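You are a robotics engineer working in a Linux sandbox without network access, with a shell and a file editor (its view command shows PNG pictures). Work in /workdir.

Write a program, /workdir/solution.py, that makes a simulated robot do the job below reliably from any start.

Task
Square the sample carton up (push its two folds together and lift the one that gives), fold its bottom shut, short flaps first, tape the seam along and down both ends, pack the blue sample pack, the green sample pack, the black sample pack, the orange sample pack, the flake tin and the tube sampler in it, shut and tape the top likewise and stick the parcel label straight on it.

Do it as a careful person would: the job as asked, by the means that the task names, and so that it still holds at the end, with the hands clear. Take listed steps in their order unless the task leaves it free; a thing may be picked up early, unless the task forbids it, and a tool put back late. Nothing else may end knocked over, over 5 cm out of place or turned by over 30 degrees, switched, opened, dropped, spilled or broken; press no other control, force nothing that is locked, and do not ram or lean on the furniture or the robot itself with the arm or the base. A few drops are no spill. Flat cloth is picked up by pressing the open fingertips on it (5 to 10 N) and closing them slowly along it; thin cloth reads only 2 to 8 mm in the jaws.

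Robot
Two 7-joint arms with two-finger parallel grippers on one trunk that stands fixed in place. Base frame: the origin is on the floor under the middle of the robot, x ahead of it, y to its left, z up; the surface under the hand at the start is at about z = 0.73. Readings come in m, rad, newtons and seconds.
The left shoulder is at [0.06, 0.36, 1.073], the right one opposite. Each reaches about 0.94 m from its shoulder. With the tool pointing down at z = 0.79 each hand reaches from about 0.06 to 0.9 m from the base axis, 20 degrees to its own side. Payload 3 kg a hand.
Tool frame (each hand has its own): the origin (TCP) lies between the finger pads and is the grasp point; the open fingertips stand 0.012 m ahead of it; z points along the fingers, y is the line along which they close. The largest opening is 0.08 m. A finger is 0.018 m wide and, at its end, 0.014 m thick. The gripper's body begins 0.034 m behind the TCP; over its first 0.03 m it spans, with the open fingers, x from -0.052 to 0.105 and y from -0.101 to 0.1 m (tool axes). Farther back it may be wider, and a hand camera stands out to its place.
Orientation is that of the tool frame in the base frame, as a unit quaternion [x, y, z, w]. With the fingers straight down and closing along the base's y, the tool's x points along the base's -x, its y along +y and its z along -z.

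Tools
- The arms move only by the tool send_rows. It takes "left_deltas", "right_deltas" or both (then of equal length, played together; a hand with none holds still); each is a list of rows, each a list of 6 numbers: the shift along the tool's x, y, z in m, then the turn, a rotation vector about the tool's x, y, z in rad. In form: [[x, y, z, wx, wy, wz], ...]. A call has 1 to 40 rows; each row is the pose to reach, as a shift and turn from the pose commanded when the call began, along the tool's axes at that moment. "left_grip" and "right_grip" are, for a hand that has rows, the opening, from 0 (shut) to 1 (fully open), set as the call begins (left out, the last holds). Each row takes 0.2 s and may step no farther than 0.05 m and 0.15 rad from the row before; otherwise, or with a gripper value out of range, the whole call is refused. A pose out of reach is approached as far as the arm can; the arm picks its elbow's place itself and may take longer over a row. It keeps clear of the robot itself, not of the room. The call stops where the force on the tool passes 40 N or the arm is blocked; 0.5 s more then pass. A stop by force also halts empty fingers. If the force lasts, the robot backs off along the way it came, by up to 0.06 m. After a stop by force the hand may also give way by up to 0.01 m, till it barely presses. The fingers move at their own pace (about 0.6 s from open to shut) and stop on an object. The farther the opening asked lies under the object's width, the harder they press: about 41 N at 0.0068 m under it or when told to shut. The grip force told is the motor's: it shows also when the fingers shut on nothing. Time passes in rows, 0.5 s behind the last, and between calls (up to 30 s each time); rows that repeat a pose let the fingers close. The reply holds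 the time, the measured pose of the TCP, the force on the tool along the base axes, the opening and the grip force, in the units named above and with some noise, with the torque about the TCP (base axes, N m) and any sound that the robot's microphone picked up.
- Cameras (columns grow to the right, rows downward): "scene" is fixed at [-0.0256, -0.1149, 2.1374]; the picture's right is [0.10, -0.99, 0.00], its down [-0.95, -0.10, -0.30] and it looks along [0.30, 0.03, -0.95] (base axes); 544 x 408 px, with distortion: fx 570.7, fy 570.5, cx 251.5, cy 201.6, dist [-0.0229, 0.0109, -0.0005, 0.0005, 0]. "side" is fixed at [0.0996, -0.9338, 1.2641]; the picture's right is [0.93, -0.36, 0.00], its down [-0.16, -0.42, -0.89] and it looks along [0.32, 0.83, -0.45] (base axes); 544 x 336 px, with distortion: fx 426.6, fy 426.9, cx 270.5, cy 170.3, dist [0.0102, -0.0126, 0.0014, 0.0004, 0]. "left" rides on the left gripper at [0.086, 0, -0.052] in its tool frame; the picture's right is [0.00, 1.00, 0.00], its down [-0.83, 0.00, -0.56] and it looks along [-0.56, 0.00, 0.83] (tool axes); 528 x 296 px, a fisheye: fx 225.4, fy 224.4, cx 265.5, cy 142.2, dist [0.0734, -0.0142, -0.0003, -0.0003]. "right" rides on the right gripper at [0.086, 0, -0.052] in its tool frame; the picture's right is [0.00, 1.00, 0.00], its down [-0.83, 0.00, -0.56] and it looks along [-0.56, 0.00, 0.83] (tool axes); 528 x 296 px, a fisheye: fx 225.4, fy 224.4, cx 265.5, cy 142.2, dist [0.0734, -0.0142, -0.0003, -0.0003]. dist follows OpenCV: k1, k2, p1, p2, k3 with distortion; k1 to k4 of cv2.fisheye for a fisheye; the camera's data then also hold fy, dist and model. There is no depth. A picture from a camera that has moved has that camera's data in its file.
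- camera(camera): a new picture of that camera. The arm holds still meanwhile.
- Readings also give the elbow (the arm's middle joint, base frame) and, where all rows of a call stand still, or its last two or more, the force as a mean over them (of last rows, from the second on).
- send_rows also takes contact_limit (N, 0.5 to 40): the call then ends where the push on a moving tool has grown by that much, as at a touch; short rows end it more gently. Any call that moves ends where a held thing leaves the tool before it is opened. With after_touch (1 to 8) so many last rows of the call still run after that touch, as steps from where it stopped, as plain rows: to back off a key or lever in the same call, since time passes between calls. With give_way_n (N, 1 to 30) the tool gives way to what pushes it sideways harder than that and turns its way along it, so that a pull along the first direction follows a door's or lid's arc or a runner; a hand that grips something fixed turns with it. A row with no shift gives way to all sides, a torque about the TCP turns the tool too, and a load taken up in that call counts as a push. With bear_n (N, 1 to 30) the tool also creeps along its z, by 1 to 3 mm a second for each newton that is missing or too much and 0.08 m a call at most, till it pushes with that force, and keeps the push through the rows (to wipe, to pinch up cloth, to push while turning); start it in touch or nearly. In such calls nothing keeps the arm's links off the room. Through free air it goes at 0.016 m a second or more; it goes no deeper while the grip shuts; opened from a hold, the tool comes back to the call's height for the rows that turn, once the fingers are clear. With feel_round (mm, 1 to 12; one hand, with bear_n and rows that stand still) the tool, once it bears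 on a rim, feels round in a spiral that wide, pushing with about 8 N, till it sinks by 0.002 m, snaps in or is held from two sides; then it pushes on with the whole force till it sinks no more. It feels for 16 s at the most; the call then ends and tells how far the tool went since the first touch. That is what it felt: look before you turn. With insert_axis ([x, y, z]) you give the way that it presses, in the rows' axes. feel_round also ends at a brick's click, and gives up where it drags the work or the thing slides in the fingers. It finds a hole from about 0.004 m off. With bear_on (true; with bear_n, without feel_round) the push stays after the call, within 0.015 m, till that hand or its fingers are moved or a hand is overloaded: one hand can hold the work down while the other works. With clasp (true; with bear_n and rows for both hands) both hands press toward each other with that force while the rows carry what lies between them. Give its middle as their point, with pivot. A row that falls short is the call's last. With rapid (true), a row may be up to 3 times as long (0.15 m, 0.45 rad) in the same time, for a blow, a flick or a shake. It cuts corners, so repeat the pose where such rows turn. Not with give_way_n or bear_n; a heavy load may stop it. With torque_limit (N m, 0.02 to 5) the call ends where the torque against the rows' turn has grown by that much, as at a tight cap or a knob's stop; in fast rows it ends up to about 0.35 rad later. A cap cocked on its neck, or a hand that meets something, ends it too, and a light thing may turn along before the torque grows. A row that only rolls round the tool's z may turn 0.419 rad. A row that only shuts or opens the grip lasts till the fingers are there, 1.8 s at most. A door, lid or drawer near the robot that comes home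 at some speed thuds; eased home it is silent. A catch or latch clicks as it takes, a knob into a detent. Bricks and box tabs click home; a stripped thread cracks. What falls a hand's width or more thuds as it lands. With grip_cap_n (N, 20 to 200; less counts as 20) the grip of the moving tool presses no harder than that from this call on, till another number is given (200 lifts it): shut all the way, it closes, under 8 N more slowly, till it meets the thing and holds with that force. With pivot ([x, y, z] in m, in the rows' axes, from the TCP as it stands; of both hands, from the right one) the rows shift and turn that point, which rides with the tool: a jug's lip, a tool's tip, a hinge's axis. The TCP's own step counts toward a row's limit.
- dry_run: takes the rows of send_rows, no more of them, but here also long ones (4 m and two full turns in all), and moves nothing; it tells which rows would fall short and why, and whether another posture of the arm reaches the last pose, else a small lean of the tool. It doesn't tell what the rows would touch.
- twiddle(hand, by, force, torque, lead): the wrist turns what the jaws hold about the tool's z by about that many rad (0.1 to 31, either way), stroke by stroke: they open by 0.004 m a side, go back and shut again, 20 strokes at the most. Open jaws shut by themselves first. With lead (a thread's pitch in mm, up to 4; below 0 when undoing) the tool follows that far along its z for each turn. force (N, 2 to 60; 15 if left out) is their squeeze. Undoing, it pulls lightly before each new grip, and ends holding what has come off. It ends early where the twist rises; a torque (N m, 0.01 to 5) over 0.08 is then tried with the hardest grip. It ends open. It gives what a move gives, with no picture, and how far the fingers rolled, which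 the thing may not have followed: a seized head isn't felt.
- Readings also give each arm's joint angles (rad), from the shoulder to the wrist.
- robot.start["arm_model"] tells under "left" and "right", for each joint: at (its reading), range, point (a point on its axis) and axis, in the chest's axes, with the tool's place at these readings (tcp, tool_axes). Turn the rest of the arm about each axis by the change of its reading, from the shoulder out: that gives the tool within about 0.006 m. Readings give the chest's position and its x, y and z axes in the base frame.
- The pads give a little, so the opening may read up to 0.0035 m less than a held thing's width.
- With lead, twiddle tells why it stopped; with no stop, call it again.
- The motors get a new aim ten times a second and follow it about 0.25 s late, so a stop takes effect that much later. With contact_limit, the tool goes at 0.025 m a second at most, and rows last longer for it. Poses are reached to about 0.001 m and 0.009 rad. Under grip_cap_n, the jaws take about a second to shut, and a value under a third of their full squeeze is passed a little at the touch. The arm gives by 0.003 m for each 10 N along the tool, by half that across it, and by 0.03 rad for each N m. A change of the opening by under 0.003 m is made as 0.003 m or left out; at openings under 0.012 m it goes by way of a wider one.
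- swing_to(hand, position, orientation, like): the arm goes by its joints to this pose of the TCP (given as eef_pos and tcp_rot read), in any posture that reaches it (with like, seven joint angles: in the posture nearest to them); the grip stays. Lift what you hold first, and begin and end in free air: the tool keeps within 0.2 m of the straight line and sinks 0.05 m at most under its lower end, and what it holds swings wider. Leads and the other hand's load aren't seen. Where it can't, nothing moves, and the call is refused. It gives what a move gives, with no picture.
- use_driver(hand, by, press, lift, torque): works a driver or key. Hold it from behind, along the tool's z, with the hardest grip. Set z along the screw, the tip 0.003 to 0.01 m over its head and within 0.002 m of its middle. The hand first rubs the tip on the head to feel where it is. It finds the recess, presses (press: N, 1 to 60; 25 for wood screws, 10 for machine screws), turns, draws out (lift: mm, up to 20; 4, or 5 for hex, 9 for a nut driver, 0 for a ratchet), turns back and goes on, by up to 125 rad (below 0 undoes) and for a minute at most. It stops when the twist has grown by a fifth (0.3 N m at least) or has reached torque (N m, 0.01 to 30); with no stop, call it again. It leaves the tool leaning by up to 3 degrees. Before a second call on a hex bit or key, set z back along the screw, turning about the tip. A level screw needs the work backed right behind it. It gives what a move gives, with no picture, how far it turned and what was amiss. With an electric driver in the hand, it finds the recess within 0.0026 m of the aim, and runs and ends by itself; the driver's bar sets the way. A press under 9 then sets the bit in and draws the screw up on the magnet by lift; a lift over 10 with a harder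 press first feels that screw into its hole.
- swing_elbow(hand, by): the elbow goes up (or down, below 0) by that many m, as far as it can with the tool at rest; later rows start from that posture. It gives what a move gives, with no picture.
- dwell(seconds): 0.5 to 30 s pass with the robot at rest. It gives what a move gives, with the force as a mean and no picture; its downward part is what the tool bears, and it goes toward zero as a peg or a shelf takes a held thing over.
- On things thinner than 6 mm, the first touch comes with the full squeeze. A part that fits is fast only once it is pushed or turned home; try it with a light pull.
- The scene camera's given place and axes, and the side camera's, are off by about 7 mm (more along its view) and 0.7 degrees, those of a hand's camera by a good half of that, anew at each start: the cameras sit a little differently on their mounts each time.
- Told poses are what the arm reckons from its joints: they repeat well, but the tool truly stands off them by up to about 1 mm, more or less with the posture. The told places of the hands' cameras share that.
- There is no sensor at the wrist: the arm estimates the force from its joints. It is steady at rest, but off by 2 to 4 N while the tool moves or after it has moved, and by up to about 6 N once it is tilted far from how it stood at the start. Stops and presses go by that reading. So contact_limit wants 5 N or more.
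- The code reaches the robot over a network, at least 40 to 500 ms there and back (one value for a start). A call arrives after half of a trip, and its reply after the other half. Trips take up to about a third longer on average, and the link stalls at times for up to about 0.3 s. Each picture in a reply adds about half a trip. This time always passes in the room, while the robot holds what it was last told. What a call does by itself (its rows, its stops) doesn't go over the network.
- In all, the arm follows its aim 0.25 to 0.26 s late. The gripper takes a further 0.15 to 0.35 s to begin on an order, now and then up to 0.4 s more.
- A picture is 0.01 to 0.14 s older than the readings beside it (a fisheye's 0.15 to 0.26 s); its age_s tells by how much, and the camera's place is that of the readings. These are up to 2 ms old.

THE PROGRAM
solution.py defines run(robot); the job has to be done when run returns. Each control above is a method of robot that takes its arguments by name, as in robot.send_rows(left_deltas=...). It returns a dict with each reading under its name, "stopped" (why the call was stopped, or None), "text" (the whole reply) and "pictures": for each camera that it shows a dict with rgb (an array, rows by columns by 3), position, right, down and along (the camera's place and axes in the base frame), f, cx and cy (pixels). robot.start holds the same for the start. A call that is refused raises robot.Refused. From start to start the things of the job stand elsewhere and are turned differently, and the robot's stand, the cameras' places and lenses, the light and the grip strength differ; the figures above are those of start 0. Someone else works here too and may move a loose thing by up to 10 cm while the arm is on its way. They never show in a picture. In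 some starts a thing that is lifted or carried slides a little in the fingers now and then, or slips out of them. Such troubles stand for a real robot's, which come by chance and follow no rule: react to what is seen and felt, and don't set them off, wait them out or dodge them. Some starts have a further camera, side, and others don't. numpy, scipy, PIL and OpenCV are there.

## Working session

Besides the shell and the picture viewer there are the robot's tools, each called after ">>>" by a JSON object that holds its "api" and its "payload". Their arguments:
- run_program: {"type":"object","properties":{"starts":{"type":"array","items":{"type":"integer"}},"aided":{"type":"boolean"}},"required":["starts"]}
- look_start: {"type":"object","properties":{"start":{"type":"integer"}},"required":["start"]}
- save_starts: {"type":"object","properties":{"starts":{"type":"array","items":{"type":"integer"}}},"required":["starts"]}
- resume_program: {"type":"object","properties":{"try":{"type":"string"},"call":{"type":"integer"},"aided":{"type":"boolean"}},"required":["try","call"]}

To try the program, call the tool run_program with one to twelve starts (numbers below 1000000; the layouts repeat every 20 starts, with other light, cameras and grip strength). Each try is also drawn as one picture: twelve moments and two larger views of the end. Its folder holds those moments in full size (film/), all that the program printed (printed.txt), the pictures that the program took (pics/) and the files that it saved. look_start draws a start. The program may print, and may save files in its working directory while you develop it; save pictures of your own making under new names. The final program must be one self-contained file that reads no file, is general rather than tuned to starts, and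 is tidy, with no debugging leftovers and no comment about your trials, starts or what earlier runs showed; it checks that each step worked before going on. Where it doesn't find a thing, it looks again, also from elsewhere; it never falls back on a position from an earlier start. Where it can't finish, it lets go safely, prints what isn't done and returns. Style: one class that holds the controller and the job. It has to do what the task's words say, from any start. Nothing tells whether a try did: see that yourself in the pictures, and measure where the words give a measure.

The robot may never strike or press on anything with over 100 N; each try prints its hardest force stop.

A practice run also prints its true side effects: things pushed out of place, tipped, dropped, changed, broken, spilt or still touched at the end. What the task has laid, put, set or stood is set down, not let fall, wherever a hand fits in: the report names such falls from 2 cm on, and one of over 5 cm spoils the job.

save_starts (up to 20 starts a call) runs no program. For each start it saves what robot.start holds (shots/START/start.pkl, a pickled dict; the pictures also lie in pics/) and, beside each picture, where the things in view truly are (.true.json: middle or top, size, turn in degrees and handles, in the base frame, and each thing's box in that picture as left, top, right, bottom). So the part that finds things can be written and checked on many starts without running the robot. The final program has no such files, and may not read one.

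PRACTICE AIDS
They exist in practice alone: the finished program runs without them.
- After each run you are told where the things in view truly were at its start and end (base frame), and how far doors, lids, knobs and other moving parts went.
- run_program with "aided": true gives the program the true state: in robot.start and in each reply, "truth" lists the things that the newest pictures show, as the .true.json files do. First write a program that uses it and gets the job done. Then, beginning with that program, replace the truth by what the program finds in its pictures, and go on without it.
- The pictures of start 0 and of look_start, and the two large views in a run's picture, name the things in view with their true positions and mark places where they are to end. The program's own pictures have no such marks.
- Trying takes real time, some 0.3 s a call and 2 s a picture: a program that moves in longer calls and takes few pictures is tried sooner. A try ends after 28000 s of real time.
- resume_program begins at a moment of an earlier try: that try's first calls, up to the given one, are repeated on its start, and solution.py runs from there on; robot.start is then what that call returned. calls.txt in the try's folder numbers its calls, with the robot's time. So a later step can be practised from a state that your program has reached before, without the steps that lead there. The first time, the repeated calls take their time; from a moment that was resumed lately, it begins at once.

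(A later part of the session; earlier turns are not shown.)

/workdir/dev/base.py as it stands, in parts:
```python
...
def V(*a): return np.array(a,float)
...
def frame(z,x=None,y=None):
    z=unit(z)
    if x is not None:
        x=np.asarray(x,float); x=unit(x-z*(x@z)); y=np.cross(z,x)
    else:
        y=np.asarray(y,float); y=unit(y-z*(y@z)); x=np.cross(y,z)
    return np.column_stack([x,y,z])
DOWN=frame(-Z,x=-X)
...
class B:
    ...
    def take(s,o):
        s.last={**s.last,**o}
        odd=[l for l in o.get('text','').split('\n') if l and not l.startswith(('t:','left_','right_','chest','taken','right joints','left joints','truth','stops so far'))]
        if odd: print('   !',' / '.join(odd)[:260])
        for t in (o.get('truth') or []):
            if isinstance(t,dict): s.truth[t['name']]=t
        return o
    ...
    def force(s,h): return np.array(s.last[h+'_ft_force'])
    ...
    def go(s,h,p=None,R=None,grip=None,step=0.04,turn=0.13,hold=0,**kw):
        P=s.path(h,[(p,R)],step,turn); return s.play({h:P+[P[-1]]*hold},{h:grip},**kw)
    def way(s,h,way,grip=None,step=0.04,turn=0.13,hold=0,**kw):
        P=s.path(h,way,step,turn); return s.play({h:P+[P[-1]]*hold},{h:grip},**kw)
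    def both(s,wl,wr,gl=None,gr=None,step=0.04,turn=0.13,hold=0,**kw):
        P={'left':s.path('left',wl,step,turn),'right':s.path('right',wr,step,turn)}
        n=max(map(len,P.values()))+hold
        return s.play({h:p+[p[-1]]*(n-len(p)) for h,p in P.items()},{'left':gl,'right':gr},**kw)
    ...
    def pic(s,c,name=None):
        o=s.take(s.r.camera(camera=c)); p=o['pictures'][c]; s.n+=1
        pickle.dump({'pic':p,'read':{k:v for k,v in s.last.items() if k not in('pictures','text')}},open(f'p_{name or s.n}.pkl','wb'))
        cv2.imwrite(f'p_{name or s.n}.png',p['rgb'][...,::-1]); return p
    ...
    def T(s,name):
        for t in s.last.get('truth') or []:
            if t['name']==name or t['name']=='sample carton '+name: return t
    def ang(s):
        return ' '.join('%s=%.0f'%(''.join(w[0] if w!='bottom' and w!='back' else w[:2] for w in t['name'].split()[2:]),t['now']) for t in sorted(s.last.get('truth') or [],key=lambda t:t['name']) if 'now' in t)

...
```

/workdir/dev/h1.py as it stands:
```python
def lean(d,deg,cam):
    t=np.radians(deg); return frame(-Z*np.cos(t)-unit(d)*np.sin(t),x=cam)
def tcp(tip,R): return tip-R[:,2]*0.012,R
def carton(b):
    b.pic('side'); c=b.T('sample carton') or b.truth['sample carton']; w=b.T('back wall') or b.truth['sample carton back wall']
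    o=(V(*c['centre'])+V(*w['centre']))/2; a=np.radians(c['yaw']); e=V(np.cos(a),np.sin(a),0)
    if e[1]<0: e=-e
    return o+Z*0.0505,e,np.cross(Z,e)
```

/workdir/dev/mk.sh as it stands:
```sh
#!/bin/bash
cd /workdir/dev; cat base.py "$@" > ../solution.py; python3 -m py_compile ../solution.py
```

View /workdir/v/a.png

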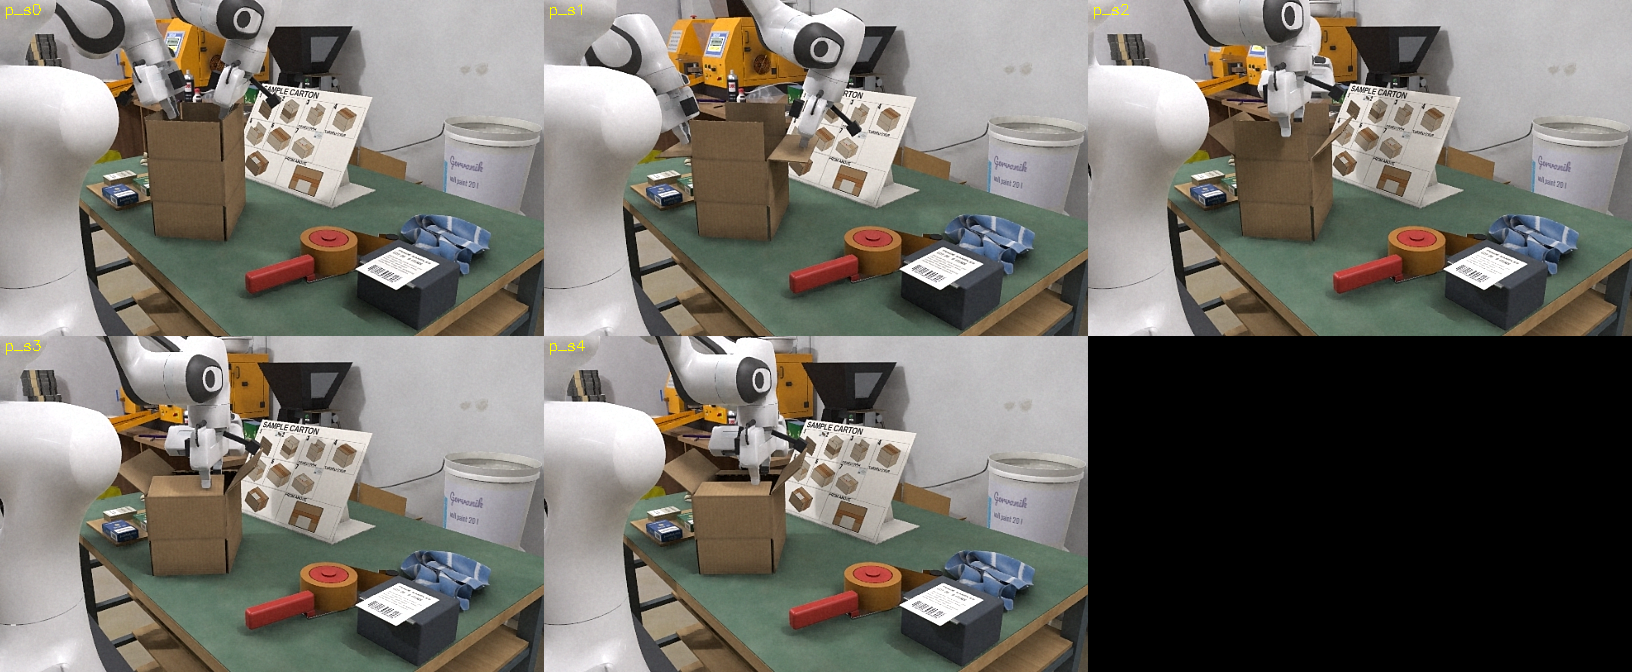

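View /workdir/runs/015_start6/film.png

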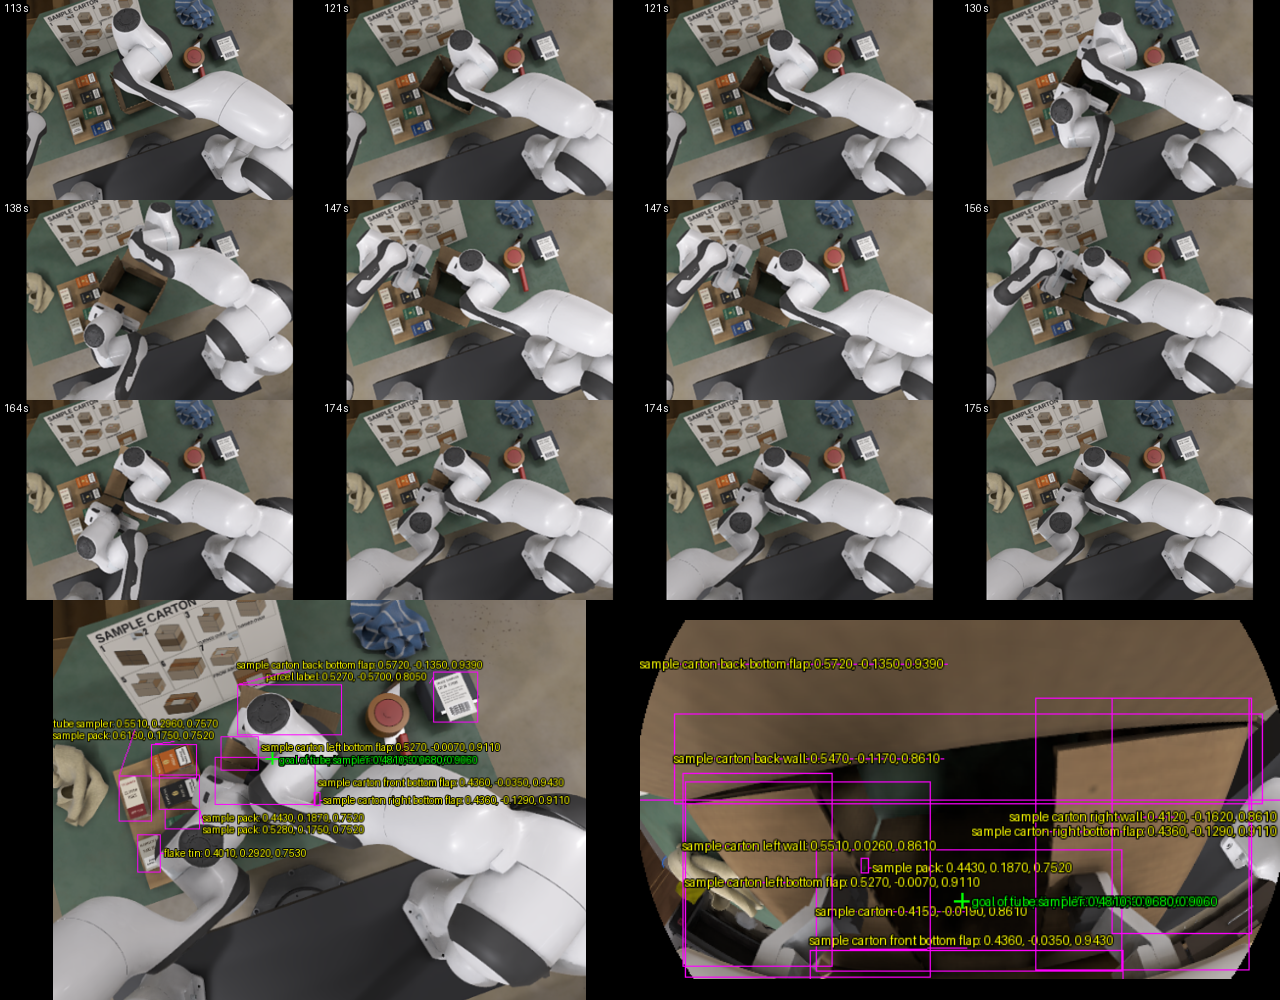

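```bash
cd /workdir/dev
cat > e14.py <<'E'
def run(robot):
    b=B(robot)
    o,e,n=carton(b); print(o,e,b.ang()); E=np.c_[e,n,Z]
    def st(tag): print(tag,b.ang(),'FL',(b.force('left')@E).round(1),'FR',(b.force('right')@E).round(1),b.last['stopped'] or '')
    def long(h,pts,ln=20):
        d=n if h=='left' else -n
        R=lean(d,ln,d)
        return [tcp(o+d*s+Z*z,R) for s,z in pts]
    def arc(h,ths):
        for th in ths:
            t=np.radians(th); r=0.05
            b.way(h,long(h,[(0.08-r*np.sin(t)+0.013*np.cos(t),0.004+r*np.cos(t)+0.006*np.sin(t))],30),step=0.008,hold=2)
        st(f'{h}{th}')
    b.go('right',b.cmd['right'][0]+Z*0.02-n*0.02,step=0.01,hold=1); st('up')
    b.go('right',b.cmd['right'][0]+Z*0.1-n*0.1,grip=0); st('up')
    arc('left',(50,60,75,85,90,93))
    o,e,n=carton(b); print(o,e)
    b.way('right',long('right',[(0.2,0.12),(0.175,0.035)],30),hold=2); st('pre')
    arc('right',(-40,-20,0,20,40,60,75,85,90,93)); b.pic('side','s0')
    b.both(long('left',[(0.1,0.14)]),long('right',[(0.1,0.14)]),hold=3); st('rest'); b.pic('side','s1')
    b.go('right',V(0.42,-0.40,1.0),DOWN); b.pic('scene','c0'); b.pic('left','l0')
    o,e,n=carton(b); print(o,e,b.T('red tape gun'))
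E
./mk.sh h1.py e14.py
```

```text
(no output)
```

>>> {"api": "resume_program", "payload": {"try": "015_start6", "call": 117, "aided": true}}

```text
start 6: the program ran to its end; ended at 210 s after 28 calls; force stops 5, the hardest at 45 N; side effects: none; picture: runs/016_start6/film.png
truly, at the start (base frame, m): sample carton middle [0.462, -0.043, 0.732], turned -86.0 degrees; sample pack middle [0.351, 0.16, 0.752], turned 0.0 degrees; sample carton inside top [0.417, -0.046, 0.813], turned -86.0 degrees; sample pack middle [0.439, 0.16, 0.752], turned 0.0 degrees; sample pack middle [0.527, 0.16, 0.752], turned 0.0 degrees; sample pack middle [0.615, 0.16, 0.752], turned 0.0 degrees; flake tin middle [0.402, 0.282, 0.753], turned -90.0 degrees; tube sampler middle [0.552, 0.282, 0.757], turned -90.0 degrees; parcel label middle [0.527, -0.57, 0.805], turned -89.0 degrees; sample board middle [0.482, 0.212, 0.735], turned -90.0 degrees; sample carton back top flap middle [0.564, -0.196, 0.741], turned to 0.1 degrees (shut 90.0, open 0.0); sample carton back wall middle [0.473, -0.202, 0.741], turned to 178.0 degrees (shut 90.0, open 0.0); red tape gun middle [0.509, -0.404, 0.759], turned -8.0 degrees; sample carton right wall middle [0.475, -0.237, 0.735], turned to 2.0 degrees (shut 90.0, open 0.0); muslin middle [0.663, 0.44, 0.752], its own corners [[0.67, 0.476, 0.731], [0.763, 0.472, 0.75], [0.599, 0.44, 0.772], [0.529, 0.456, 0.735]], 20% lying open; sample carton back bottom flap middle [0.382, -0.209, 0.741], turned to 0.1 degrees (shut 90.0, open 0.0)
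truly, at the end (base frame, m): sample carton middle [0.499, -0.069, 0.861], turned -126.0 degrees; sample pack middle [0.353, 0.168, 0.752], turned 2.0 degrees; sample carton inside top [0.566, -0.116, 0.906], turned -126.0 degrees; sample pack middle [0.443, 0.187, 0.752], turned -2.0 degrees; sample pack middle [0.528, 0.175, 0.752], turned 1.0 degrees; sample pack middle [0.616, 0.175, 0.752], turned 1.0 degrees; flake tin middle [0.401, 0.292, 0.753], turned -88.0 degrees; tube sampler middle [0.551, 0.296, 0.757], turned -89.0 degrees; parcel label middle [0.527, -0.57, 0.805], turned -89.0 degrees; sample carton front bottom flap middle [0.501, -0.07, 0.953], turned to 3.4 degrees (shut 90.0, open 0.0); sample carton right bottom flap middle [0.516, -0.186, 0.934], turned to 50.5 degrees (shut 90.0, open 0.0); sample carton right wall middle [0.498, -0.212, 0.861], turned to 89.7 degrees (shut 90.0, open 0.0); sample carton left bottom flap middle [0.615, -0.047, 0.934], turned to 50.5 degrees (shut 90.0, open 0.0); red tape gun middle [0.509, -0.404, 0.759], turned -8.0 degrees; sample carton right top flap middle [0.497, -0.211, 0.774], turned to -0.1 degrees (shut 90.0, open 0.0); sample carton back bottom flap middle [0.639, -0.169, 0.952], turned to -11.5 degrees (shut 90.0, open 0.0)
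truly, parts that move: sample carton back top flap turns from 90 (shut) to 0 (open) degrees: 0.1 at the start, 0.1 to 1.2 on the way, 1.2 at the end; sample carton back wall turns from 90 (shut) to 0 (open) degrees: 178 at the start, 82.7 to 178 on the way, 90.3 at the end; sample carton right wall turns from 90 (shut) to 0 (open) degrees: 2 at the start, 2 to 97.3 on the way, 89.7 at the end; sample carton back bottom flap turns from 90 (shut) to 0 (open) degrees: 0.1 at the start, -93.8 to 3.9 on the way, -11.5 at the end; sample carton right bottom flap turns from 90 (shut) to 0 (open) degrees: 0.5 at the start, 0.4 to 86.5 on the way, 50.5 at the end; sample carton left bottom flap turns from 90 (shut) to 0 (open) degrees: 0.1 at the start, 0.1 to 86.6 on the way, 50.5 at the end; sample carton front bottom flap turns from 90 (shut) to 0 (open) degrees: 0.3 at the start, -93.8 to 30.5 on the way, 3.4 at the end; sample carton left wall turns from 90 (shut) to 0 (open) degrees: 86.7 at the start, 86.7 to 97.3 on the way, 89.7 at the end
[ 0.4745 -0.06    0.9135] [ 0.6157  0.788  -0.    ] babof=-48 baw=89 fbof=30 lbof=86 lw=91 rbof=86 rw=91
up babof=-48 baw=90 fbof=6 lbof=72 lw=90 rbof=71 rw=90 FL [-0.8 -0.3 -0.1] FR [-1.9 -0.5  3.9] 
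up babof=-48 baw=91 fbof=3 lbof=53 lw=89 rbof=51 rw=89 FL [-1.7 -0.6  0.2] FR [-0.7 -0.8  0.9] 
left93 babof=-48 fbof=3 ftf=-0 lbof=52 lw=89 rbof=51 rw=89 FL [-1.8 -0.4  0.3] FR [-0.3 -1.6  1.6] 
[ 0.522  -0.087   0.9115] [ 0.6018  0.7986 -0.    ]
pre babof=-48 baw=91 fbof=3 ftf=-0 lbof=52 rbof=51 rw=89 FL [-0.7 -0.6 -1.3] FR [-1.1 -0.6  0.9] 
   ! stopped in row 4 (right hand): the force on the tool passed its limit at 44 N (the readings are from after the stop); the commanded pose is now the measured one
   ! stopped in row 6 (right hand): the force on the tool passed its limit at 45 N (the readings are from after the stop); the commanded pose is now the measured one
   ! stopped in row 6 (right hand): the force on the tool passed its limit at 45 N (the readings are from after the stop); the commanded pose is now the measured one
   ! stopped in row 7 (right hand): the force on the tool passed its limit at 45 N (the readings are from after the stop); the commanded pose is now the measured one
   ! stopped in row 5 (right hand): the force on the tool passed its limit at 42 N (the readings are from after the stop); the commanded pose is now the measured one
right93 babof=0 batf=1 baw=90 fbof=4 lbof=51 rbof=51 rw=90 FL [-1.4 24.3  4.3] FR [ -1.7 -31.8  10.9] 
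rest babof=-12 baw=90 fbof=3 lbof=50 lw=90 rbof=50 rw=90 FL [-0.4  0.4 -0.3] FR [-2.3 -0.4  2.3] 
[ 0.5655 -0.1165  0.9115] [ 0.5878  0.809  -0.    ] {'name': 'red tape gun', 'centre': [0.509, -0.404, 0.759], 'size': [0.307, 0.125, 0.058], 'yaw': -8.0, 'tilt': 0, 'foot_top_z': [0.73, 0.788], 'handles': [[0.414, -0.408, 0.759]]}
```

```bash
cd /workdir/dev; cat > e15.py <<'E'
def run(robot):
    b=B(robot)
    o,e,n=carton(b); print(o,e,b.ang()); E=np.c_[e,n,Z]
    def st(tag): print(tag,b.ang(),'FL',(b.force('left')@E).round(1),'FR',(b.force('right')@E).round(1),b.last['stopped'] or '')
    def side(d,pts,ln):
        R=lean(d,ln,d); return [tcp(o+d*s+Z*z,R) for s,z in pts]
    def two(d,pts,ln,**kw): return b.both(side(d,pts,ln),side(-d,pts,ln),**kw)
    def arc(w,ths,r=0.05): return [(w-r*np.sin(t)+0.013*np.cos(t),0.004+r*np.cos(t)+0.006*np.sin(t)) for t in np.radians(ths)]
    two(n,[(0.12,0.15)],20,gl=0.6,gr=0.6)
    two(n,[(0.055,0.11),(0.055,0.062)],20,step=0.02)
    two(n,[(0.09,0.055),(0.115,0.04),(0.13,0.02),(0.135,0.0),(0.13,-0.01)],20,step=0.008,hold=5); st('spread')
    two(n,[(0.135,0.13)],20,hold=2); st('rest'); o,e,n=carton(b); print(o,e)
    two(e,[(0.15,0.14),(0.14,0.055)],15)
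    two(e,[(0.1,0.05),(0.08,0.04),(0.072,0.02),(0.072,0.0)],15,step=0.008,hold=3); st('short')
    for z in (-0.01,-0.016,-0.022,-0.028):
        two(e,[(0.074,z)],15,step=0.004,hold=3); st(f'short{z}')
    b.pic('side','s0')
    two(e,[(0.09,0.06),(0.14,0.14)],15,hold=2); st('rest'); o,e,n=carton(b); print(o,e)
    RH=frame(-Z,x=n)
    b.both([tcp(o+n*0.035+Z*0.12,RH)],side(-n,[(0.2,0.14)],30),gl=1)
    b.go('left',*tcp(o+n*0.035+Z*0.04,RH)); b.go('left',*tcp(o+n*0.035,RH),step=0.008,hold=3); st('held'); b.pic('side','s1')
    b.way('right',side(-n,[(0.18,0.03)],30))
    for ths in ((-45,-30,-15,0),(15,30,45),(60,75,85),(90,93)):
        b.way('right',side(-n,arc(0.08,ths),30),step=0.008,hold=3); st(f'A{ths[-1]}')
    b.pic('side','s2')
    b.way('left',[tcp(o+n*0.045+Z*0.09,RH)]+side(n,[(0.2,0.12),(0.18,0.03)],30),grip=0.6); st('pre'); o,e,n=carton(b); print(o,e)
    for ths in ((-45,-30,-15,0),(15,30,45),(60,75,85),(90,93)):
        b.way('left',side(n,arc(0.08,ths),30),step=0.008,hold=3); st(f'B{ths[-1]}')
    b.pic('side','s3'); b.take(robot.dwell(seconds=10))
    two(n,[(0.05,0.05),(0.1,0.14)],30,hold=3); st('rest'); b.pic('side','s4')
    b.go('right',V(0.42,-0.40,1.0),DOWN); b.pic('scene','c0'); b.pic('left','l0')
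    o,e,n=carton(b); print(o,e)
E
./mk.sh h1.py e15.py
```

```text
(no output)
```

>>> {"api": "resume_program", "payload": {"try": "014_start6", "call": 89, "aided": true}}

```text
start 6: the program ran to its end; ended at 203 s after 39 calls; force stops 0; side effects: none; picture: runs/017_start6/film.png
truly, at the start (base frame, m): sample carton middle [0.462, -0.043, 0.732], turned -86.0 degrees; sample pack middle [0.351, 0.16, 0.752], turned 0.0 degrees; sample carton inside top [0.417, -0.046, 0.813], turned -86.0 degrees; sample pack middle [0.439, 0.16, 0.752], turned 0.0 degrees; sample pack middle [0.527, 0.16, 0.752], turned 0.0 degrees; sample pack middle [0.615, 0.16, 0.752], turned 0.0 degrees; flake tin middle [0.402, 0.282, 0.753], turned -90.0 degrees; tube sampler middle [0.552, 0.282, 0.757], turned -90.0 degrees; parcel label middle [0.527, -0.57, 0.805], turned -89.0 degrees; sample board middle [0.482, 0.212, 0.735], turned -90.0 degrees; sample carton back top flap middle [0.564, -0.196, 0.741], turned to 0.1 degrees (shut 90.0, open 0.0); sample carton back wall middle [0.473, -0.202, 0.741], turned to 178.0 degrees (shut 90.0, open 0.0); red tape gun middle [0.509, -0.404, 0.759], turned -8.0 degrees; sample carton right wall middle [0.475, -0.237, 0.735], turned to 2.0 degrees (shut 90.0, open 0.0); muslin middle [0.663, 0.44, 0.752], its own corners [[0.67, 0.476, 0.731], [0.763, 0.472, 0.75], [0.599, 0.44, 0.772], [0.529, 0.456, 0.735]], 20% lying open; sample carton back bottom flap middle [0.382, -0.209, 0.741], turned to 0.1 degrees (shut 90.0, open 0.0)
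truly, at the end (base frame, m): sample carton middle [0.377, 0.031, 0.861], turned -138.0 degrees; sample pack middle [0.353, 0.169, 0.752], turned 2.0 degrees; sample carton inside top [0.431, -0.03, 0.906], turned -138.0 degrees; sample pack middle [0.443, 0.188, 0.752], turned -2.0 degrees; sample pack middle [0.528, 0.176, 0.752], turned 1.0 degrees; sample pack middle [0.615, 0.176, 0.752], turned 1.0 degrees; flake tin middle [0.401, 0.293, 0.753], turned -88.0 degrees; tube sampler middle [0.551, 0.297, 0.757], turned -89.0 degrees; parcel label middle [0.527, -0.57, 0.805], turned -89.0 degrees; sample carton front bottom flap middle [0.358, 0.052, 0.942], turned to -43.1 degrees (shut 90.0, open 0.0); sample carton left bottom flap middle [0.491, 0.023, 0.922], turned to 70.4 degrees (shut 90.0, open 0.0); sample carton right bottom flap middle [0.373, -0.082, 0.922], turned to 70.8 degrees (shut 90.0, open 0.0); sample carton back bottom flap middle [0.489, -0.091, 0.953], turned to -2.5 degrees (shut 90.0, open 0.0); sample carton left wall middle [0.519, 0.048, 0.861], turned to 90.5 degrees (shut 90.0, open 0.0); sample carton right wall middle [0.345, -0.108, 0.861], turned to 90.5 degrees (shut 90.0, open 0.0); red tape gun middle [0.509, -0.404, 0.759], turned -8.0 degrees
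truly, parts that move: sample carton back top flap turns from 90 (shut) to 0 (open) degrees: 0.1 at the start, -0.5 to 0.7 on the way, -0.5 at the end; sample carton back wall turns from 90 (shut) to 0 (open) degrees: 178 at the start, 87.7 to 178 on the way, 89.5 at the end; sample carton right wall turns from 90 (shut) to 0 (open) degrees: 2 at the start, 2 to 92.3 on the way, 90.5 at the end; sample carton back bottom flap turns from 90 (shut) to 0 (open) degrees: 0.1 at the start, -103.1 to 13.3 on the way, -2.5 at the end; sample carton right bottom flap turns from 90 (shut) to 0 (open) degrees: 0.5 at the start, 0.4 to 128.9 on the way, 70.8 at the end; sample carton left bottom flap turns from 90 (shut) to 0 (open) degrees: 0.1 at the start, 0.1 to 128.1 on the way, 70.4 at the end; sample carton front bottom flap turns from 90 (shut) to 0 (open) degrees: 0.3 at the start, -105 to 0.3 on the way, -43.1 at the end; sample carton left wall turns from 90 (shut) to 0 (open) degrees: 86.7 at the start, 86.2 to 92.3 on the way, 90.5 at the end
[ 0.471  -0.0575  0.9115] [ 0.7071  0.7071 -0.    ] babof=0 baw=93 fbof=0 lbof=0 lw=87 rbof=0 rw=87
spread babof=-103 batf=1 baw=94 fbof=-105 ftf=0 lbof=0 rbof=0 FL [-1.7  3.1  3. ] FR [-1.1 -4.9  7.1] 
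rest babof=-54 baw=94 fbof=-55 lbof=0 lw=86 rbof=0 rw=86 FL [ 0.2 -1.1 -1.6] FR [-2.1 -1.4  2.3] 
[ 0.471  -0.057   0.9115] [ 0.7071  0.7071 -0.    ]
short babof=-54 baw=92 fbof=-55 lbof=87 lw=88 rbof=87 rw=88 FL [-3.5 -0.9  5.2] FR [ 1.4 -0.4  9. ] 
short-0.01 babof=-54 baw=92 fbof=-55 lbof=103 lw=88 rbof=103 rw=88 FL [-5.3 -0.2  4.1] FR [2.5 0.4 6.5] 
short-0.016 babof=-54 baw=92 fbof=-55 lbof=112 lw=88 rbof=114 rw=88 FL [-1.6 -0.3  4.5] FR [-2.9 -0.4  6.2] 
short-0.022 baw=92 lbof=121 ltf=0 lw=88 rbof=122 rtf=-0 rw=88 FL [-1.6 -0.8  2.7] FR [1.1 0.5 5.2] 
short-0.028 baw=92 lbof=128 ltf=0 lw=88 rbof=129 rtf=-0 rw=88 FL [-2.5 -0.5  3.3] FR [2.3 0.6 4.4] 
rest babof=-54 baw=92 fbof=-55 lbof=71 lw=88 rbof=71 rw=88 FL [-1.   0.1 -0.3] FR [-0.6 -0.6  0.6] 
[ 0.472  -0.057   0.9115] [ 0.682   0.7314 -0.    ]
held babof=-54 baw=92 fbof=-55 lbof=88 lw=88 rbof=88 rw=88 FL [-0.1  1.1  0.8] FR [-2.8  0.9  0.7] 
A0 babof=-22 baw=92 fbof=-55 lbof=90 lw=88 rbof=90 rw=88 FL [-1.4  1.8  2.1] FR [-3.3 -2.   0.8] 
A45 babof=8 baw=92 fbof=-55 lbof=93 lw=88 rbof=93 rw=88 FL [-1.4  2.7  2.2] FR [-2.3 -3.4  1.7] 
A85 babof=-2 baw=91 fbof=-55 lbof=91 lw=89 rbof=92 rw=89 FL [-1.1  1.   0.9] FR [-1.6 -5.1  4.1] 
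A93 babof=1 baw=88 fbof=-55 lbof=89 lw=92 rbof=89 rw=92 FL [-0.4  1.5 -0.4] FR [-2.9 -7.1  6.1] 
pre babof=2 batf=-0 baw=88 fbof=-63 lbof=86 lw=92 rbof=71 FL [ 0.4 -0.1  1.2] FR [-3.4 -4.8  4.6] 
[ 0.424 -0.017  0.912] [ 0.7431  0.6691 -0.    ]
B0 babof=2 batf=-0 baw=88 fbof=-55 lbof=85 lw=92 rbof=71 FL [-2.1  0.2 -0.7] FR [-3.1 -4.9  5.9] 
B45 babof=2 batf=-0 baw=88 fbof=-55 lbof=85 lw=92 rbof=71 FL [-0.8 -1.1 -1.5] FR [-2.9 -4.5  5.2] 
B85 babof=11 baw=89 fbof=-69 lbof=84 lw=91 rbof=71 rw=91 FL [-3.5 12.8  6.3] FR [ -1.3 -12.2   2.3] 
B93 babof=13 baw=89 fbof=-74 lbof=88 lw=91 rbof=73 rw=91 FL [-2.  14.3  7.1] FR [ -1.6 -14.7   3.3] 
rest babof=-2 baw=90 fbof=-43 lbof=70 lw=90 rbof=71 rw=90 FL [ 0.4 -0.3 -0.6] FR [-2.  -1.4  1.8] 
[ 0.432  -0.0295  0.9115] [ 0.7431  0.6691 -0.    ]
```

```bash
cd /workdir/dev; sed -n 90,104p ../runs/017_start6/calls.txt | tr '\n' ';'; cat > e16.py <<'E'
def run(robot):
    b=B(robot)
    b.pic('side'); print(b.ang()); t0=time.time()
    def mv(dz,**kw): b.both([(b.cmd['left'][0]+Z*dz,None)],[(b.cmd['right'][0]+Z*dz,None)],step=0.01,**kw)
    for T in (0,10,30,30,30,0,0):
        if T: b.take(robot.dwell(seconds=T))
        a=b.ang(); f=b.force('left')[2],b.force('right')[2]; mv(0.06,hold=5); b.pic('scene'); print(T,a,f,'|',b.ang(),time.time()-t0); mv(-0.06,hold=2); b.pic('side')
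    mv(-0.006,hold=3); print(b.ang(),b.force('left'),b.force('right')); mv(-0.005,hold=3); print(b.ang(),b.force('left'),b.force('right'))
    mv(0.07,hold=3); b.pic('side'); print(b.ang()); b.take(robot.dwell(seconds=30)); print(b.ang())
E
./mk.sh h1.py e16.py
```

```text
90 124.0 s camera;91 127.4 s send_rows;92 129.4 s send_rows;93 134.6 s send_rows;94 136.3 s send_rows;95 136.4 s camera;96 140.2 s send_rows;97 144.4 s send_rows;98 146.2 s send_rows;99 147.8 s send_rows;100 149.4 s send_rows;101 150.9 s send_rows;102 151.1 s camera;103 153.3 s send_rows;104 153.4 s camera;
```

>>> {"api": "resume_program", "payload": {"try": "017_start6", "call": 102, "aided": true}}

```text
start 6: the program ran to its end; ended at 326 s after 38 calls; force stops 0; side effects: none; picture: runs/018_start6/film.png
truly, at the start (base frame, m): sample carton middle [0.462, -0.043, 0.732], turned -86.0 degrees; sample pack middle [0.351, 0.16, 0.752], turned 0.0 degrees; sample carton inside top [0.417, -0.046, 0.813], turned -86.0 degrees; sample pack middle [0.439, 0.16, 0.752], turned 0.0 degrees; sample pack middle [0.527, 0.16, 0.752], turned 0.0 degrees; sample pack middle [0.615, 0.16, 0.752], turned 0.0 degrees; flake tin middle [0.402, 0.282, 0.753], turned -90.0 degrees; tube sampler middle [0.552, 0.282, 0.757], turned -90.0 degrees; parcel label middle [0.527, -0.57, 0.805], turned -89.0 degrees; sample board middle [0.482, 0.212, 0.735], turned -90.0 degrees; sample carton back top flap middle [0.564, -0.196, 0.741], turned to 0.1 degrees (shut 90.0, open 0.0); sample carton back wall middle [0.473, -0.202, 0.741], turned to 178.0 degrees (shut 90.0, open 0.0); red tape gun middle [0.509, -0.404, 0.759], turned -8.0 degrees; sample carton right wall middle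 [0.475, -0.237, 0.735], turned to 2.0 degrees (shut 90.0, open 0.0); muslin middle [0.663, 0.44, 0.752], its own corners [[0.67, 0.476, 0.731], [0.763, 0.472, 0.75], [0.599, 0.44, 0.772], [0.529, 0.456, 0.735]], 20% lying open; sample carton back bottom flap middle [0.382, -0.209, 0.741], turned to 0.1 degrees (shut 90.0, open 0.0)
truly, at the end (base frame, m): sample carton middle [0.414, 0.002, 0.861], turned -133.0 degrees; sample pack middle [0.353, 0.168, 0.752], turned 2.0 degrees; sample carton inside top [0.473, -0.054, 0.906], turned -133.0 degrees; sample pack middle [0.443, 0.187, 0.752], turned -2.0 degrees; sample pack middle [0.528, 0.175, 0.752], turned 1.0 degrees; sample pack middle [0.616, 0.175, 0.752], turned 1.0 degrees; flake tin middle [0.401, 0.292, 0.753], turned -88.0 degrees; tube sampler middle [0.551, 0.296, 0.757], turned -89.0 degrees; parcel label middle [0.527, -0.57, 0.805], turned -89.0 degrees; sample carton right bottom flap middle [0.419, -0.113, 0.914], turned to 81.2 degrees (shut 90.0, open 0.0); sample carton left bottom flap middle [0.523, 0.0, 0.915], turned to 80.7 degrees (shut 90.0, open 0.0); sample carton right wall middle [0.391, -0.141, 0.861], turned to 87.7 degrees (shut 90.0, open 0.0); sample carton left wall middle [0.552, 0.028, 0.861], turned to 87.7 degrees (shut 90.0, open 0.0); sample carton back bottom flap middle [0.552, -0.138, 0.936], turned to -54.0 degrees (shut 90.0, open 0.0); sample carton front bottom flap middle [0.39, 0.025, 0.935], turned to -55.0 degrees (shut 90.0, open 0.0); sample carton back wall middle [0.528, -0.115, 0.861], turned to 92.3 degrees (shut 90.0, open 0.0)
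truly, parts that move: sample carton back top flap turns from 90 (shut) to 0 (open) degrees: 0.1 at the start, 0.1 to 0.7 on the way, 0.7 at the end; sample carton back wall turns from 90 (shut) to 0 (open) degrees: 178 at the start, 91.6 to 178 on the way, 92.3 at the end; sample carton right wall turns from 90 (shut) to 0 (open) degrees: 2 at the start, 2 to 88.4 on the way, 87.7 at the end; sample carton back bottom flap turns from 90 (shut) to 0 (open) degrees: 0.1 at the start, -103.1 to 0.2 on the way, -54 at the end; sample carton right bottom flap turns from 90 (shut) to 0 (open) degrees: 0.5 at the start, 0.4 to 136.3 on the way, 81.2 at the end; sample carton left bottom flap turns from 90 (shut) to 0 (open) degrees: 0.1 at the start, 0.1 to 136.4 on the way, 80.7 at the end; sample carton front bottom flap turns from 90 (shut) to 0 (open) degrees: 0.3 at the start, -105 to 0.3 on the way, -55 at the end; sample carton left wall turns from 90 (shut) to 0 (open) degrees: 86.7 at the start, 86.2 to 88.4 on the way, 87.7 at the end
baw=92 lbof=128 ltf=0 lw=88 rbof=129 rtf=-0 rw=88
0 baw=92 lbof=128 ltf=0 lw=88 rbof=129 rtf=-0 rw=88 (np.float64(3.4), np.float64(4.2)) | babof=-54 baw=92 fbof=-55 lbof=71 lw=88 rbof=72 rw=88 4.939015626907349
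10 baw=92 lbof=129 ltf=0 lw=88 rbof=130 rtf=-0 rw=88 (np.float64(3.5), np.float64(4.0)) | babof=-54 baw=92 fbof=-55 lbof=78 lw=88 rbof=78 rw=88 26.975149393081665
30 baw=92 lbof=129 ltf=0 lw=88 rbof=131 rtf=-0 rw=88 (np.float64(2.1), np.float64(4.7)) | babof=-54 baw=92 fbof=-55 lbof=78 lw=88 rbof=79 rw=88 76.64181303977966
30 baw=92 lbof=129 ltf=0 lw=88 rbof=131 rtf=-0 rw=88 (np.float64(2.5), np.float64(2.9)) | babof=-54 baw=92 fbof=-55 lbof=78 lw=88 rbof=79 rw=88 121.50197505950928
30 baw=92 lbof=129 ltf=0 lw=88 rbof=130 rtf=-0 rw=88 (np.float64(1.2), np.float64(4.3)) | babof=-54 baw=92 fbof=-55 lbof=78 lw=88 rbof=79 rw=88 175.9896104335785
0 baw=92 lbof=130 ltf=0 lw=88 rbof=130 rtf=-0 rw=88 (np.float64(1.3), np.float64(4.2)) | babof=-54 baw=92 fbof=-55 lbof=78 lw=88 rbof=79 rw=88 184.79701042175293
0 baw=92 lbof=129 ltf=0 lw=88 rbof=130 rtf=-0 rw=88 (np.float64(2.0), np.float64(3.4)) | babof=-54 baw=92 fbof=-55 lbof=78 lw=88 rbof=79 rw=88 194.0739710330963
baw=92 lbof=133 ltf=0 lw=88 rbof=135 rtf=-0 rw=88 [-3.8 -0.9  5.7] [2.5 0.3 6. ]
baw=92 lbof=136 ltf=0 lw=88 rbof=136 rtf=-0 rw=88 [-0.5 -3.4  8.6] [ 0.7  0.5 13.3]
babof=-54 baw=92 fbof=-55 lbof=81 lw=88 rbof=81 rw=88
babof=-54 baw=92 fbof=-55 lbof=81 lw=88 rbof=81 rw=88
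```

```bash
cd /workdir/dev
cat >> h1.py <<'E'
def side(o,d,pts,ln):
    R=lean(d,ln,d); return [tcp(o+d*s+Z*z,R) for s,z in pts]
def arc(w,ths,r=0.05): return [(w-r*np.sin(t)+0.013*np.cos(t),0.004+r*np.cos(t)+0.006*np.sin(t)) for t in np.radians(ths)]
E
cat > e17.py <<'E'
def run(robot):
    b=B(robot)
    o,e,n=carton(b); print(o,e,b.ang()); E=np.c_[e,n,Z]
    def st(tag): print(tag,b.ang(),'FL',(b.force('left')@E).round(1),'FR',(b.force('right')@E).round(1),b.last['stopped'] or '')
    def two(d,pts,ln,**kw): return b.both(side(o,d,pts,ln),side(o,-d,pts,ln),**kw)
    two(e,[(0.14,0.14)],15); two(n,[(0.2,0.14),(0.18,0.03)],30)
    two(n,arc(0.08,(-50,-30,-15,0),0.06),30,step=0.008,hold=3); st('0')
    for th in (5,10,15,20,25,30,40):
        two(n,arc(0.08,(th,),0.06),30,step=0.002,hold=3); st(th)
        if b.last['stopped']: return
    two(n,arc(0.08,(60,75,85,90),0.045),30,step=0.006,hold=3); st(90)
    two(n,arc(0.08,(94,),0.045),30,step=0.006,hold=3); st(94)
    b.pic('side','s3'); b.take(robot.dwell(seconds=8))
    two(n,[(0.05,0.05),(0.1,0.14)],30,hold=3); st('rest'); b.pic('side','s4')
    b.go('right',V(0.42,-0.40,1.0),DOWN); b.pic('scene','c0'); b.pic('left','l0')
    o,e,n=carton(b); print(o,e)
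E
./mk.sh h1.py e17.py; tail -1 ../runs/018_start6/calls.txt
```

```text
140 326.4 s dwell
```

>>> {"api": "resume_program", "payload": {"try": "018_start6", "call": 140, "aided": true}}

```text
start 6: the program ran to its end; ended at 342 s after 8 calls; force stops 1, the hardest at 42 N; side effects: wj carton is still touched; wj carton back is still touched; wj carton back bottom is still touched; wj carton front bottom is still touched; picture: runs/019_start6/film.png
truly, at the start (base frame, m): sample carton middle [0.462, -0.043, 0.732], turned -86.0 degrees; sample pack middle [0.351, 0.16, 0.752], turned 0.0 degrees; sample carton inside top [0.417, -0.046, 0.813], turned -86.0 degrees; sample pack middle [0.439, 0.16, 0.752], turned 0.0 degrees; sample pack middle [0.527, 0.16, 0.752], turned 0.0 degrees; sample pack middle [0.615, 0.16, 0.752], turned 0.0 degrees; flake tin middle [0.402, 0.282, 0.753], turned -90.0 degrees; tube sampler middle [0.552, 0.282, 0.757], turned -90.0 degrees; parcel label middle [0.527, -0.57, 0.805], turned -89.0 degrees; sample board middle [0.482, 0.212, 0.735], turned -90.0 degrees; sample carton back top flap middle [0.564, -0.196, 0.741], turned to 0.1 degrees (shut 90.0, open 0.0); sample carton back wall middle [0.473, -0.202, 0.741], turned to 178.0 degrees (shut 90.0, open 0.0); red tape gun middle [0.509, -0.404, 0.759], turned -8.0 degrees; sample carton right wall middle [0.475, -0.237, 0.735], turned to 2.0 degrees (shut 90.0, open 0.0); muslin middle [0.663, 0.44, 0.752], its own corners [[0.67, 0.476, 0.731], [0.763, 0.472, 0.75], [0.599, 0.44, 0.772], [0.529, 0.456, 0.735]], 20% lying open; sample carton back bottom flap middle [0.382, -0.209, 0.741], turned to 0.1 degrees (shut 90.0, open 0.0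)
truly, at the end (base frame, m): sample carton middle [0.423, 0.001, 0.926], turned -134.0 degrees; sample pack middle [0.353, 0.168, 0.752], turned 2.0 degrees; sample carton inside top [0.48, -0.055, 0.974], turned -134.0 degrees; sample pack middle [0.443, 0.187, 0.752], turned -2.0 degrees; sample pack middle [0.528, 0.175, 0.752], turned 1.0 degrees; sample pack middle [0.616, 0.175, 0.752], turned 1.0 degrees; flake tin middle [0.401, 0.292, 0.753], turned -88.0 degrees; tube sampler middle [0.551, 0.296, 0.757], turned -89.0 degrees; parcel label middle [0.527, -0.57, 0.805], turned -89.0 degrees; sample carton back bottom flap middle [0.54, -0.129, 1.022], turned to -21.0 degrees (shut 90.0, open 0.0); sample carton front bottom flap middle [0.412, 0.011, 1.015], turned to -16.3 degrees (shut 90.0, open 0.0); sample carton back wall middle [0.533, -0.121, 0.933], turned to 94.2 degrees (shut 90.0, open 0.0); sample carton right bottom flap middle [0.425, -0.116, 0.982], turned to 80.7 degrees (shut 90.0, open 0.0); sample carton left bottom flap middle [0.527, -0.002, 0.984], turned to 80.0 degrees (shut 90.0, open 0.0); sample carton back top flap middle [0.536, -0.123, 0.842], turned to 0.3 degrees (shut 90.0, open 0.0); sample carton front top flap middle [0.428, -0.002, 0.835], turned to 0.9 degrees (shut 90.0, open 0.0)
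truly, parts that move: sample carton back top flap turns from 90 (shut) to 0 (open) degrees: 0.1 at the start, 0.1 to 0.5 on the way, 0.3 at the end; sample carton back wall turns from 90 (shut) to 0 (open) degrees: 178 at the start, 91.6 to 178 on the way, 94.2 at the end; sample carton right wall turns from 90 (shut) to 0 (open) degrees: 2 at the start, 2 to 88.4 on the way, 86.2 at the end; sample carton back bottom flap turns from 90 (shut) to 0 (open) degrees: 0.1 at the start, -54 to 0.1 on the way, -21 at the end; sample carton left bottom flap turns from 90 (shut) to 0 (open) degrees: 128.1 at the start, 71 to 136.4 on the way, 80 at the end; sample carton right bottom flap turns from 90 (shut) to 0 (open) degrees: 128.9 at the start, 71.6 to 136.3 on the way, 80.7 at the end; sample carton left wall turns from 90 (shut) to 0 (open) degrees: 88.4 at the start, 87.6 to 88.4 on the way, 87.7 at the end; sample carton right top flap turns from 90 (shut) to 0 (open) degrees: -0.1 at the start, -0.1 to -0.1 on the way, -0.1 at the end
[ 0.471  -0.0565  0.9115] [ 0.682   0.7314 -0.    ] babof=-54 baw=92 fbof=-55 lbof=81 lw=88 rbof=81 rw=88
0 babof=-26 batf=0 baw=94 fbof=-13 lbof=80 rbof=81 rw=86 FL [-0.5  3.2 -2.7] FR [-2.6 -3.   3.2] 
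5 babof=-20 batf=0 baw=94 fbof=-19 ftf=1 lbof=80 rbof=81 FL [-0.8  8.7 -2.3] FR [-1.1 -7.5  2.8] 
10 babof=-20 batf=0 baw=94 fbof=-17 ftf=1 lbof=80 rbof=81 FL [-1.8 22.3 -1. ] FR [ -0.8 -21.6   2.6] 
15 babof=-20 batf=0 baw=94 fbof=-16 ftf=1 lbof=80 rbof=81 FL [-1.5 35.1 -2.4] FR [  0.8 -35.1   1.8] 
   ! stopped in row 2 (right hand): the force on the tool passed its limit at 42 N (the readings are from after the stop); the commanded pose is now the measured one
20 babof=-21 batf=0 baw=94 fbof=-16 ftf=1 lbof=80 rbof=81 FL [-1.2  3.8 -0.8] FR [-1.  -5.3  0.5] stopped in row 2 (right hand): the force on the tool passed its limit at 42 N (the readings are from after the stop); the commanded pose is now the measured one
```

```bash
cd /workdir/dev
python3 - <<'E'
s=open('e17.py').read()
a=s.index("    two(e,[(0.14,0.14)],15)"); c=s.index("    two(n,arc(0.08,(60")
s=s[:a]+"""    two(e,[(0.14,0.14)],15); two(n,[(0.18,0.14),(0.17,0.035)],0)
    two(n,[(0.13,0.04),(0.11,0.045),(0.093,0.06)],0,step=0.008,hold=3); st('0')
    for th in (5,10,15,20,25,30,40):
        two(n,arc(0.08,(th,),0.06),min(th,25),step=0.002,hold=3); st(th)
        if b.last['stopped']: return
"""+s[c:]
open('e17.py','w').write(s)
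E
./mk.sh h1.py e17.py
```

```text
(no output)
```

>>> {"api": "resume_program", "payload": {"try": "018_start6", "call": 140, "aided": true}}

```text
start 6: the program ran to its end; ended at 369 s after 21 calls; force stops 0; side effects: none; picture: runs/020_start6/film.png
truly, at the start (base frame, m): sample carton middle [0.462, -0.043, 0.732], turned -86.0 degrees; sample pack middle [0.351, 0.16, 0.752], turned 0.0 degrees; sample carton inside top [0.417, -0.046, 0.813], turned -86.0 degrees; sample pack middle [0.439, 0.16, 0.752], turned 0.0 degrees; sample pack middle [0.527, 0.16, 0.752], turned 0.0 degrees; sample pack middle [0.615, 0.16, 0.752], turned 0.0 degrees; flake tin middle [0.402, 0.282, 0.753], turned -90.0 degrees; tube sampler middle [0.552, 0.282, 0.757], turned -90.0 degrees; parcel label middle [0.527, -0.57, 0.805], turned -89.0 degrees; sample board middle [0.482, 0.212, 0.735], turned -90.0 degrees; sample carton back top flap middle [0.564, -0.196, 0.741], turned to 0.1 degrees (shut 90.0, open 0.0); sample carton back wall middle [0.473, -0.202, 0.741], turned to 178.0 degrees (shut 90.0, open 0.0); red tape gun middle [0.509, -0.404, 0.759], turned -8.0 degrees; sample carton right wall middle [0.475, -0.237, 0.735], turned to 2.0 degrees (shut 90.0, open 0.0); muslin middle [0.663, 0.44, 0.752], its own corners [[0.67, 0.476, 0.731], [0.763, 0.472, 0.75], [0.599, 0.44, 0.772], [0.529, 0.456, 0.735]], 20% lying open; sample carton back bottom flap middle [0.382, -0.209, 0.741], turned to 0.1 degrees (shut 90.0, open 0.0)
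truly, at the end (base frame, m): sample carton middle [0.409, -0.003, 0.861], turned -133.0 degrees; sample pack middle [0.353, 0.168, 0.752], turned 2.0 degrees; sample carton inside top [0.468, -0.058, 0.906], turned -133.0 degrees; sample pack middle [0.443, 0.187, 0.752], turned -2.0 degrees; sample pack middle [0.528, 0.175, 0.752], turned 1.0 degrees; sample pack middle [0.616, 0.175, 0.752], turned 1.0 degrees; flake tin middle [0.401, 0.292, 0.753], turned -88.0 degrees; tube sampler middle [0.551, 0.296, 0.757], turned -89.0 degrees; parcel label middle [0.527, -0.57, 0.805], turned -89.0 degrees; sample carton front bottom flap middle [0.43, -0.023, 0.94], turned to 46.6 degrees (shut 90.0, open 0.0); sample carton left bottom flap middle [0.52, -0.003, 0.91], turned to 87.1 degrees (shut 90.0, open 0.0); sample carton back bottom flap middle [0.508, -0.096, 0.942], turned to 42.3 degrees (shut 90.0, open 0.0); sample carton right bottom flap middle [0.416, -0.115, 0.911], turned to 86.7 degrees (shut 90.0, open 0.0); sample carton left wall middle [0.548, 0.027, 0.861], turned to 89.6 degrees (shut 90.0, open 0.0); sample carton right wall middle [0.389, -0.144, 0.861], turned to 89.6 degrees (shut 90.0, open 0.0); red tape gun middle [0.509, -0.404, 0.759], turned -8.0 degrees
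truly, parts that move: sample carton back top flap turns from 90 (shut) to 0 (open) degrees: 0.1 at the start, 0.1 to 0.5 on the way, 0.5 at the end; sample carton back wall turns from 90 (shut) to 0 (open) degrees: 178 at the start, 90.1 to 178 on the way, 90.4 at the end; sample carton right wall turns from 90 (shut) to 0 (open) degrees: 2 at the start, 2 to 89.9 on the way, 89.6 at the end; sample carton back bottom flap turns from 90 (shut) to 0 (open) degrees: 0.1 at the start, -54 to 84.9 on the way, 42.3 at the end; sample carton right bottom flap turns from 90 (shut) to 0 (open) degrees: 81.2 at the start, 80.9 to 89.7 on the way, 86.7 at the end; sample carton left bottom flap turns from 90 (shut) to 0 (open) degrees: 80.7 at the start, 80.7 to 89.7 on the way, 87.1 at the end; sample carton left wall turns from 90 (shut) to 0 (open) degrees: 87.7 at the start, 87.7 to 89.9 on the way, 89.6 at the end; sample carton front bottom flap turns from 90 (shut) to 0 (open) degrees: -55 at the start, -55 to 89.8 on the way, 46.6 at the end
[ 0.471  -0.0565  0.9115] [ 0.682   0.7314 -0.    ] babof=-54 baw=92 fbof=-55 lbof=81 lw=88 rbof=81 rw=88
0 babof=-9 baw=91 fbof=9 lbof=81 lw=89 rbof=81 rw=89 FL [-1.   1.7 -0.7] FR [-1.1 -1.2  2.3] 
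5 babof=-4 baw=91 fbof=9 lbof=81 lw=89 rbof=81 rw=89 FL [-0.4  3.3 -0.9] FR [ 0.2 -2.1  2.5] 
10 babof=6 baw=91 fbof=9 lbof=81 lw=89 rbof=81 rw=89 FL [-2.1  1.7  0.9] FR [-0.4 -1.6  2.1] 
15 babof=12 baw=91 fbof=13 lbof=81 lw=89 rbof=81 rw=89 FL [-0.4  0.9 -1.3] FR [ 0.8 -1.   0.7] 
20 babof=16 baw=90 fbof=17 lbof=81 lw=90 rbof=81 rw=90 FL [-0.7  1.9  0.6] FR [-1.4 -2.2  1.8] 
25 babof=18 baw=90 fbof=18 lbof=81 lw=90 rbof=81 rw=90 FL [-0.2  9.2  2.2] FR [-2.8 -9.   3.8] 
30 babof=21 baw=90 fbof=21 lbof=82 lw=90 rbof=82 rw=90 FL [-0.3 14.5  5.6] FR [ -1.6 -14.7   5.8] 
40 babof=37 baw=90 fbof=32 lbof=86 lw=90 rbof=86 rw=90 FL [0.5 0.9 0.8] FR [-0.7 -0.3  3.1] 
90 babof=79 baw=90 fbof=85 lbof=89 lw=90 rbof=89 rw=90 FL [-1.4  4.6  7.2] FR [-0.8 -4.9  7.4] 
94 babof=84 baw=90 fbof=90 lbof=90 lw=90 rbof=90 rw=90 FL [-2.7  2.9  7.2] FR [-1.7 -6.7  7.3] 
rest babof=42 baw=90 fbof=47 lbof=87 lw=90 rbof=87 rw=90 FL [-0.6  0.4 -1.2] FR [-3.3  0.5  2.2] 
[ 0.4685 -0.059   0.9115] [ 0.682   0.7314 -0.    ]
```

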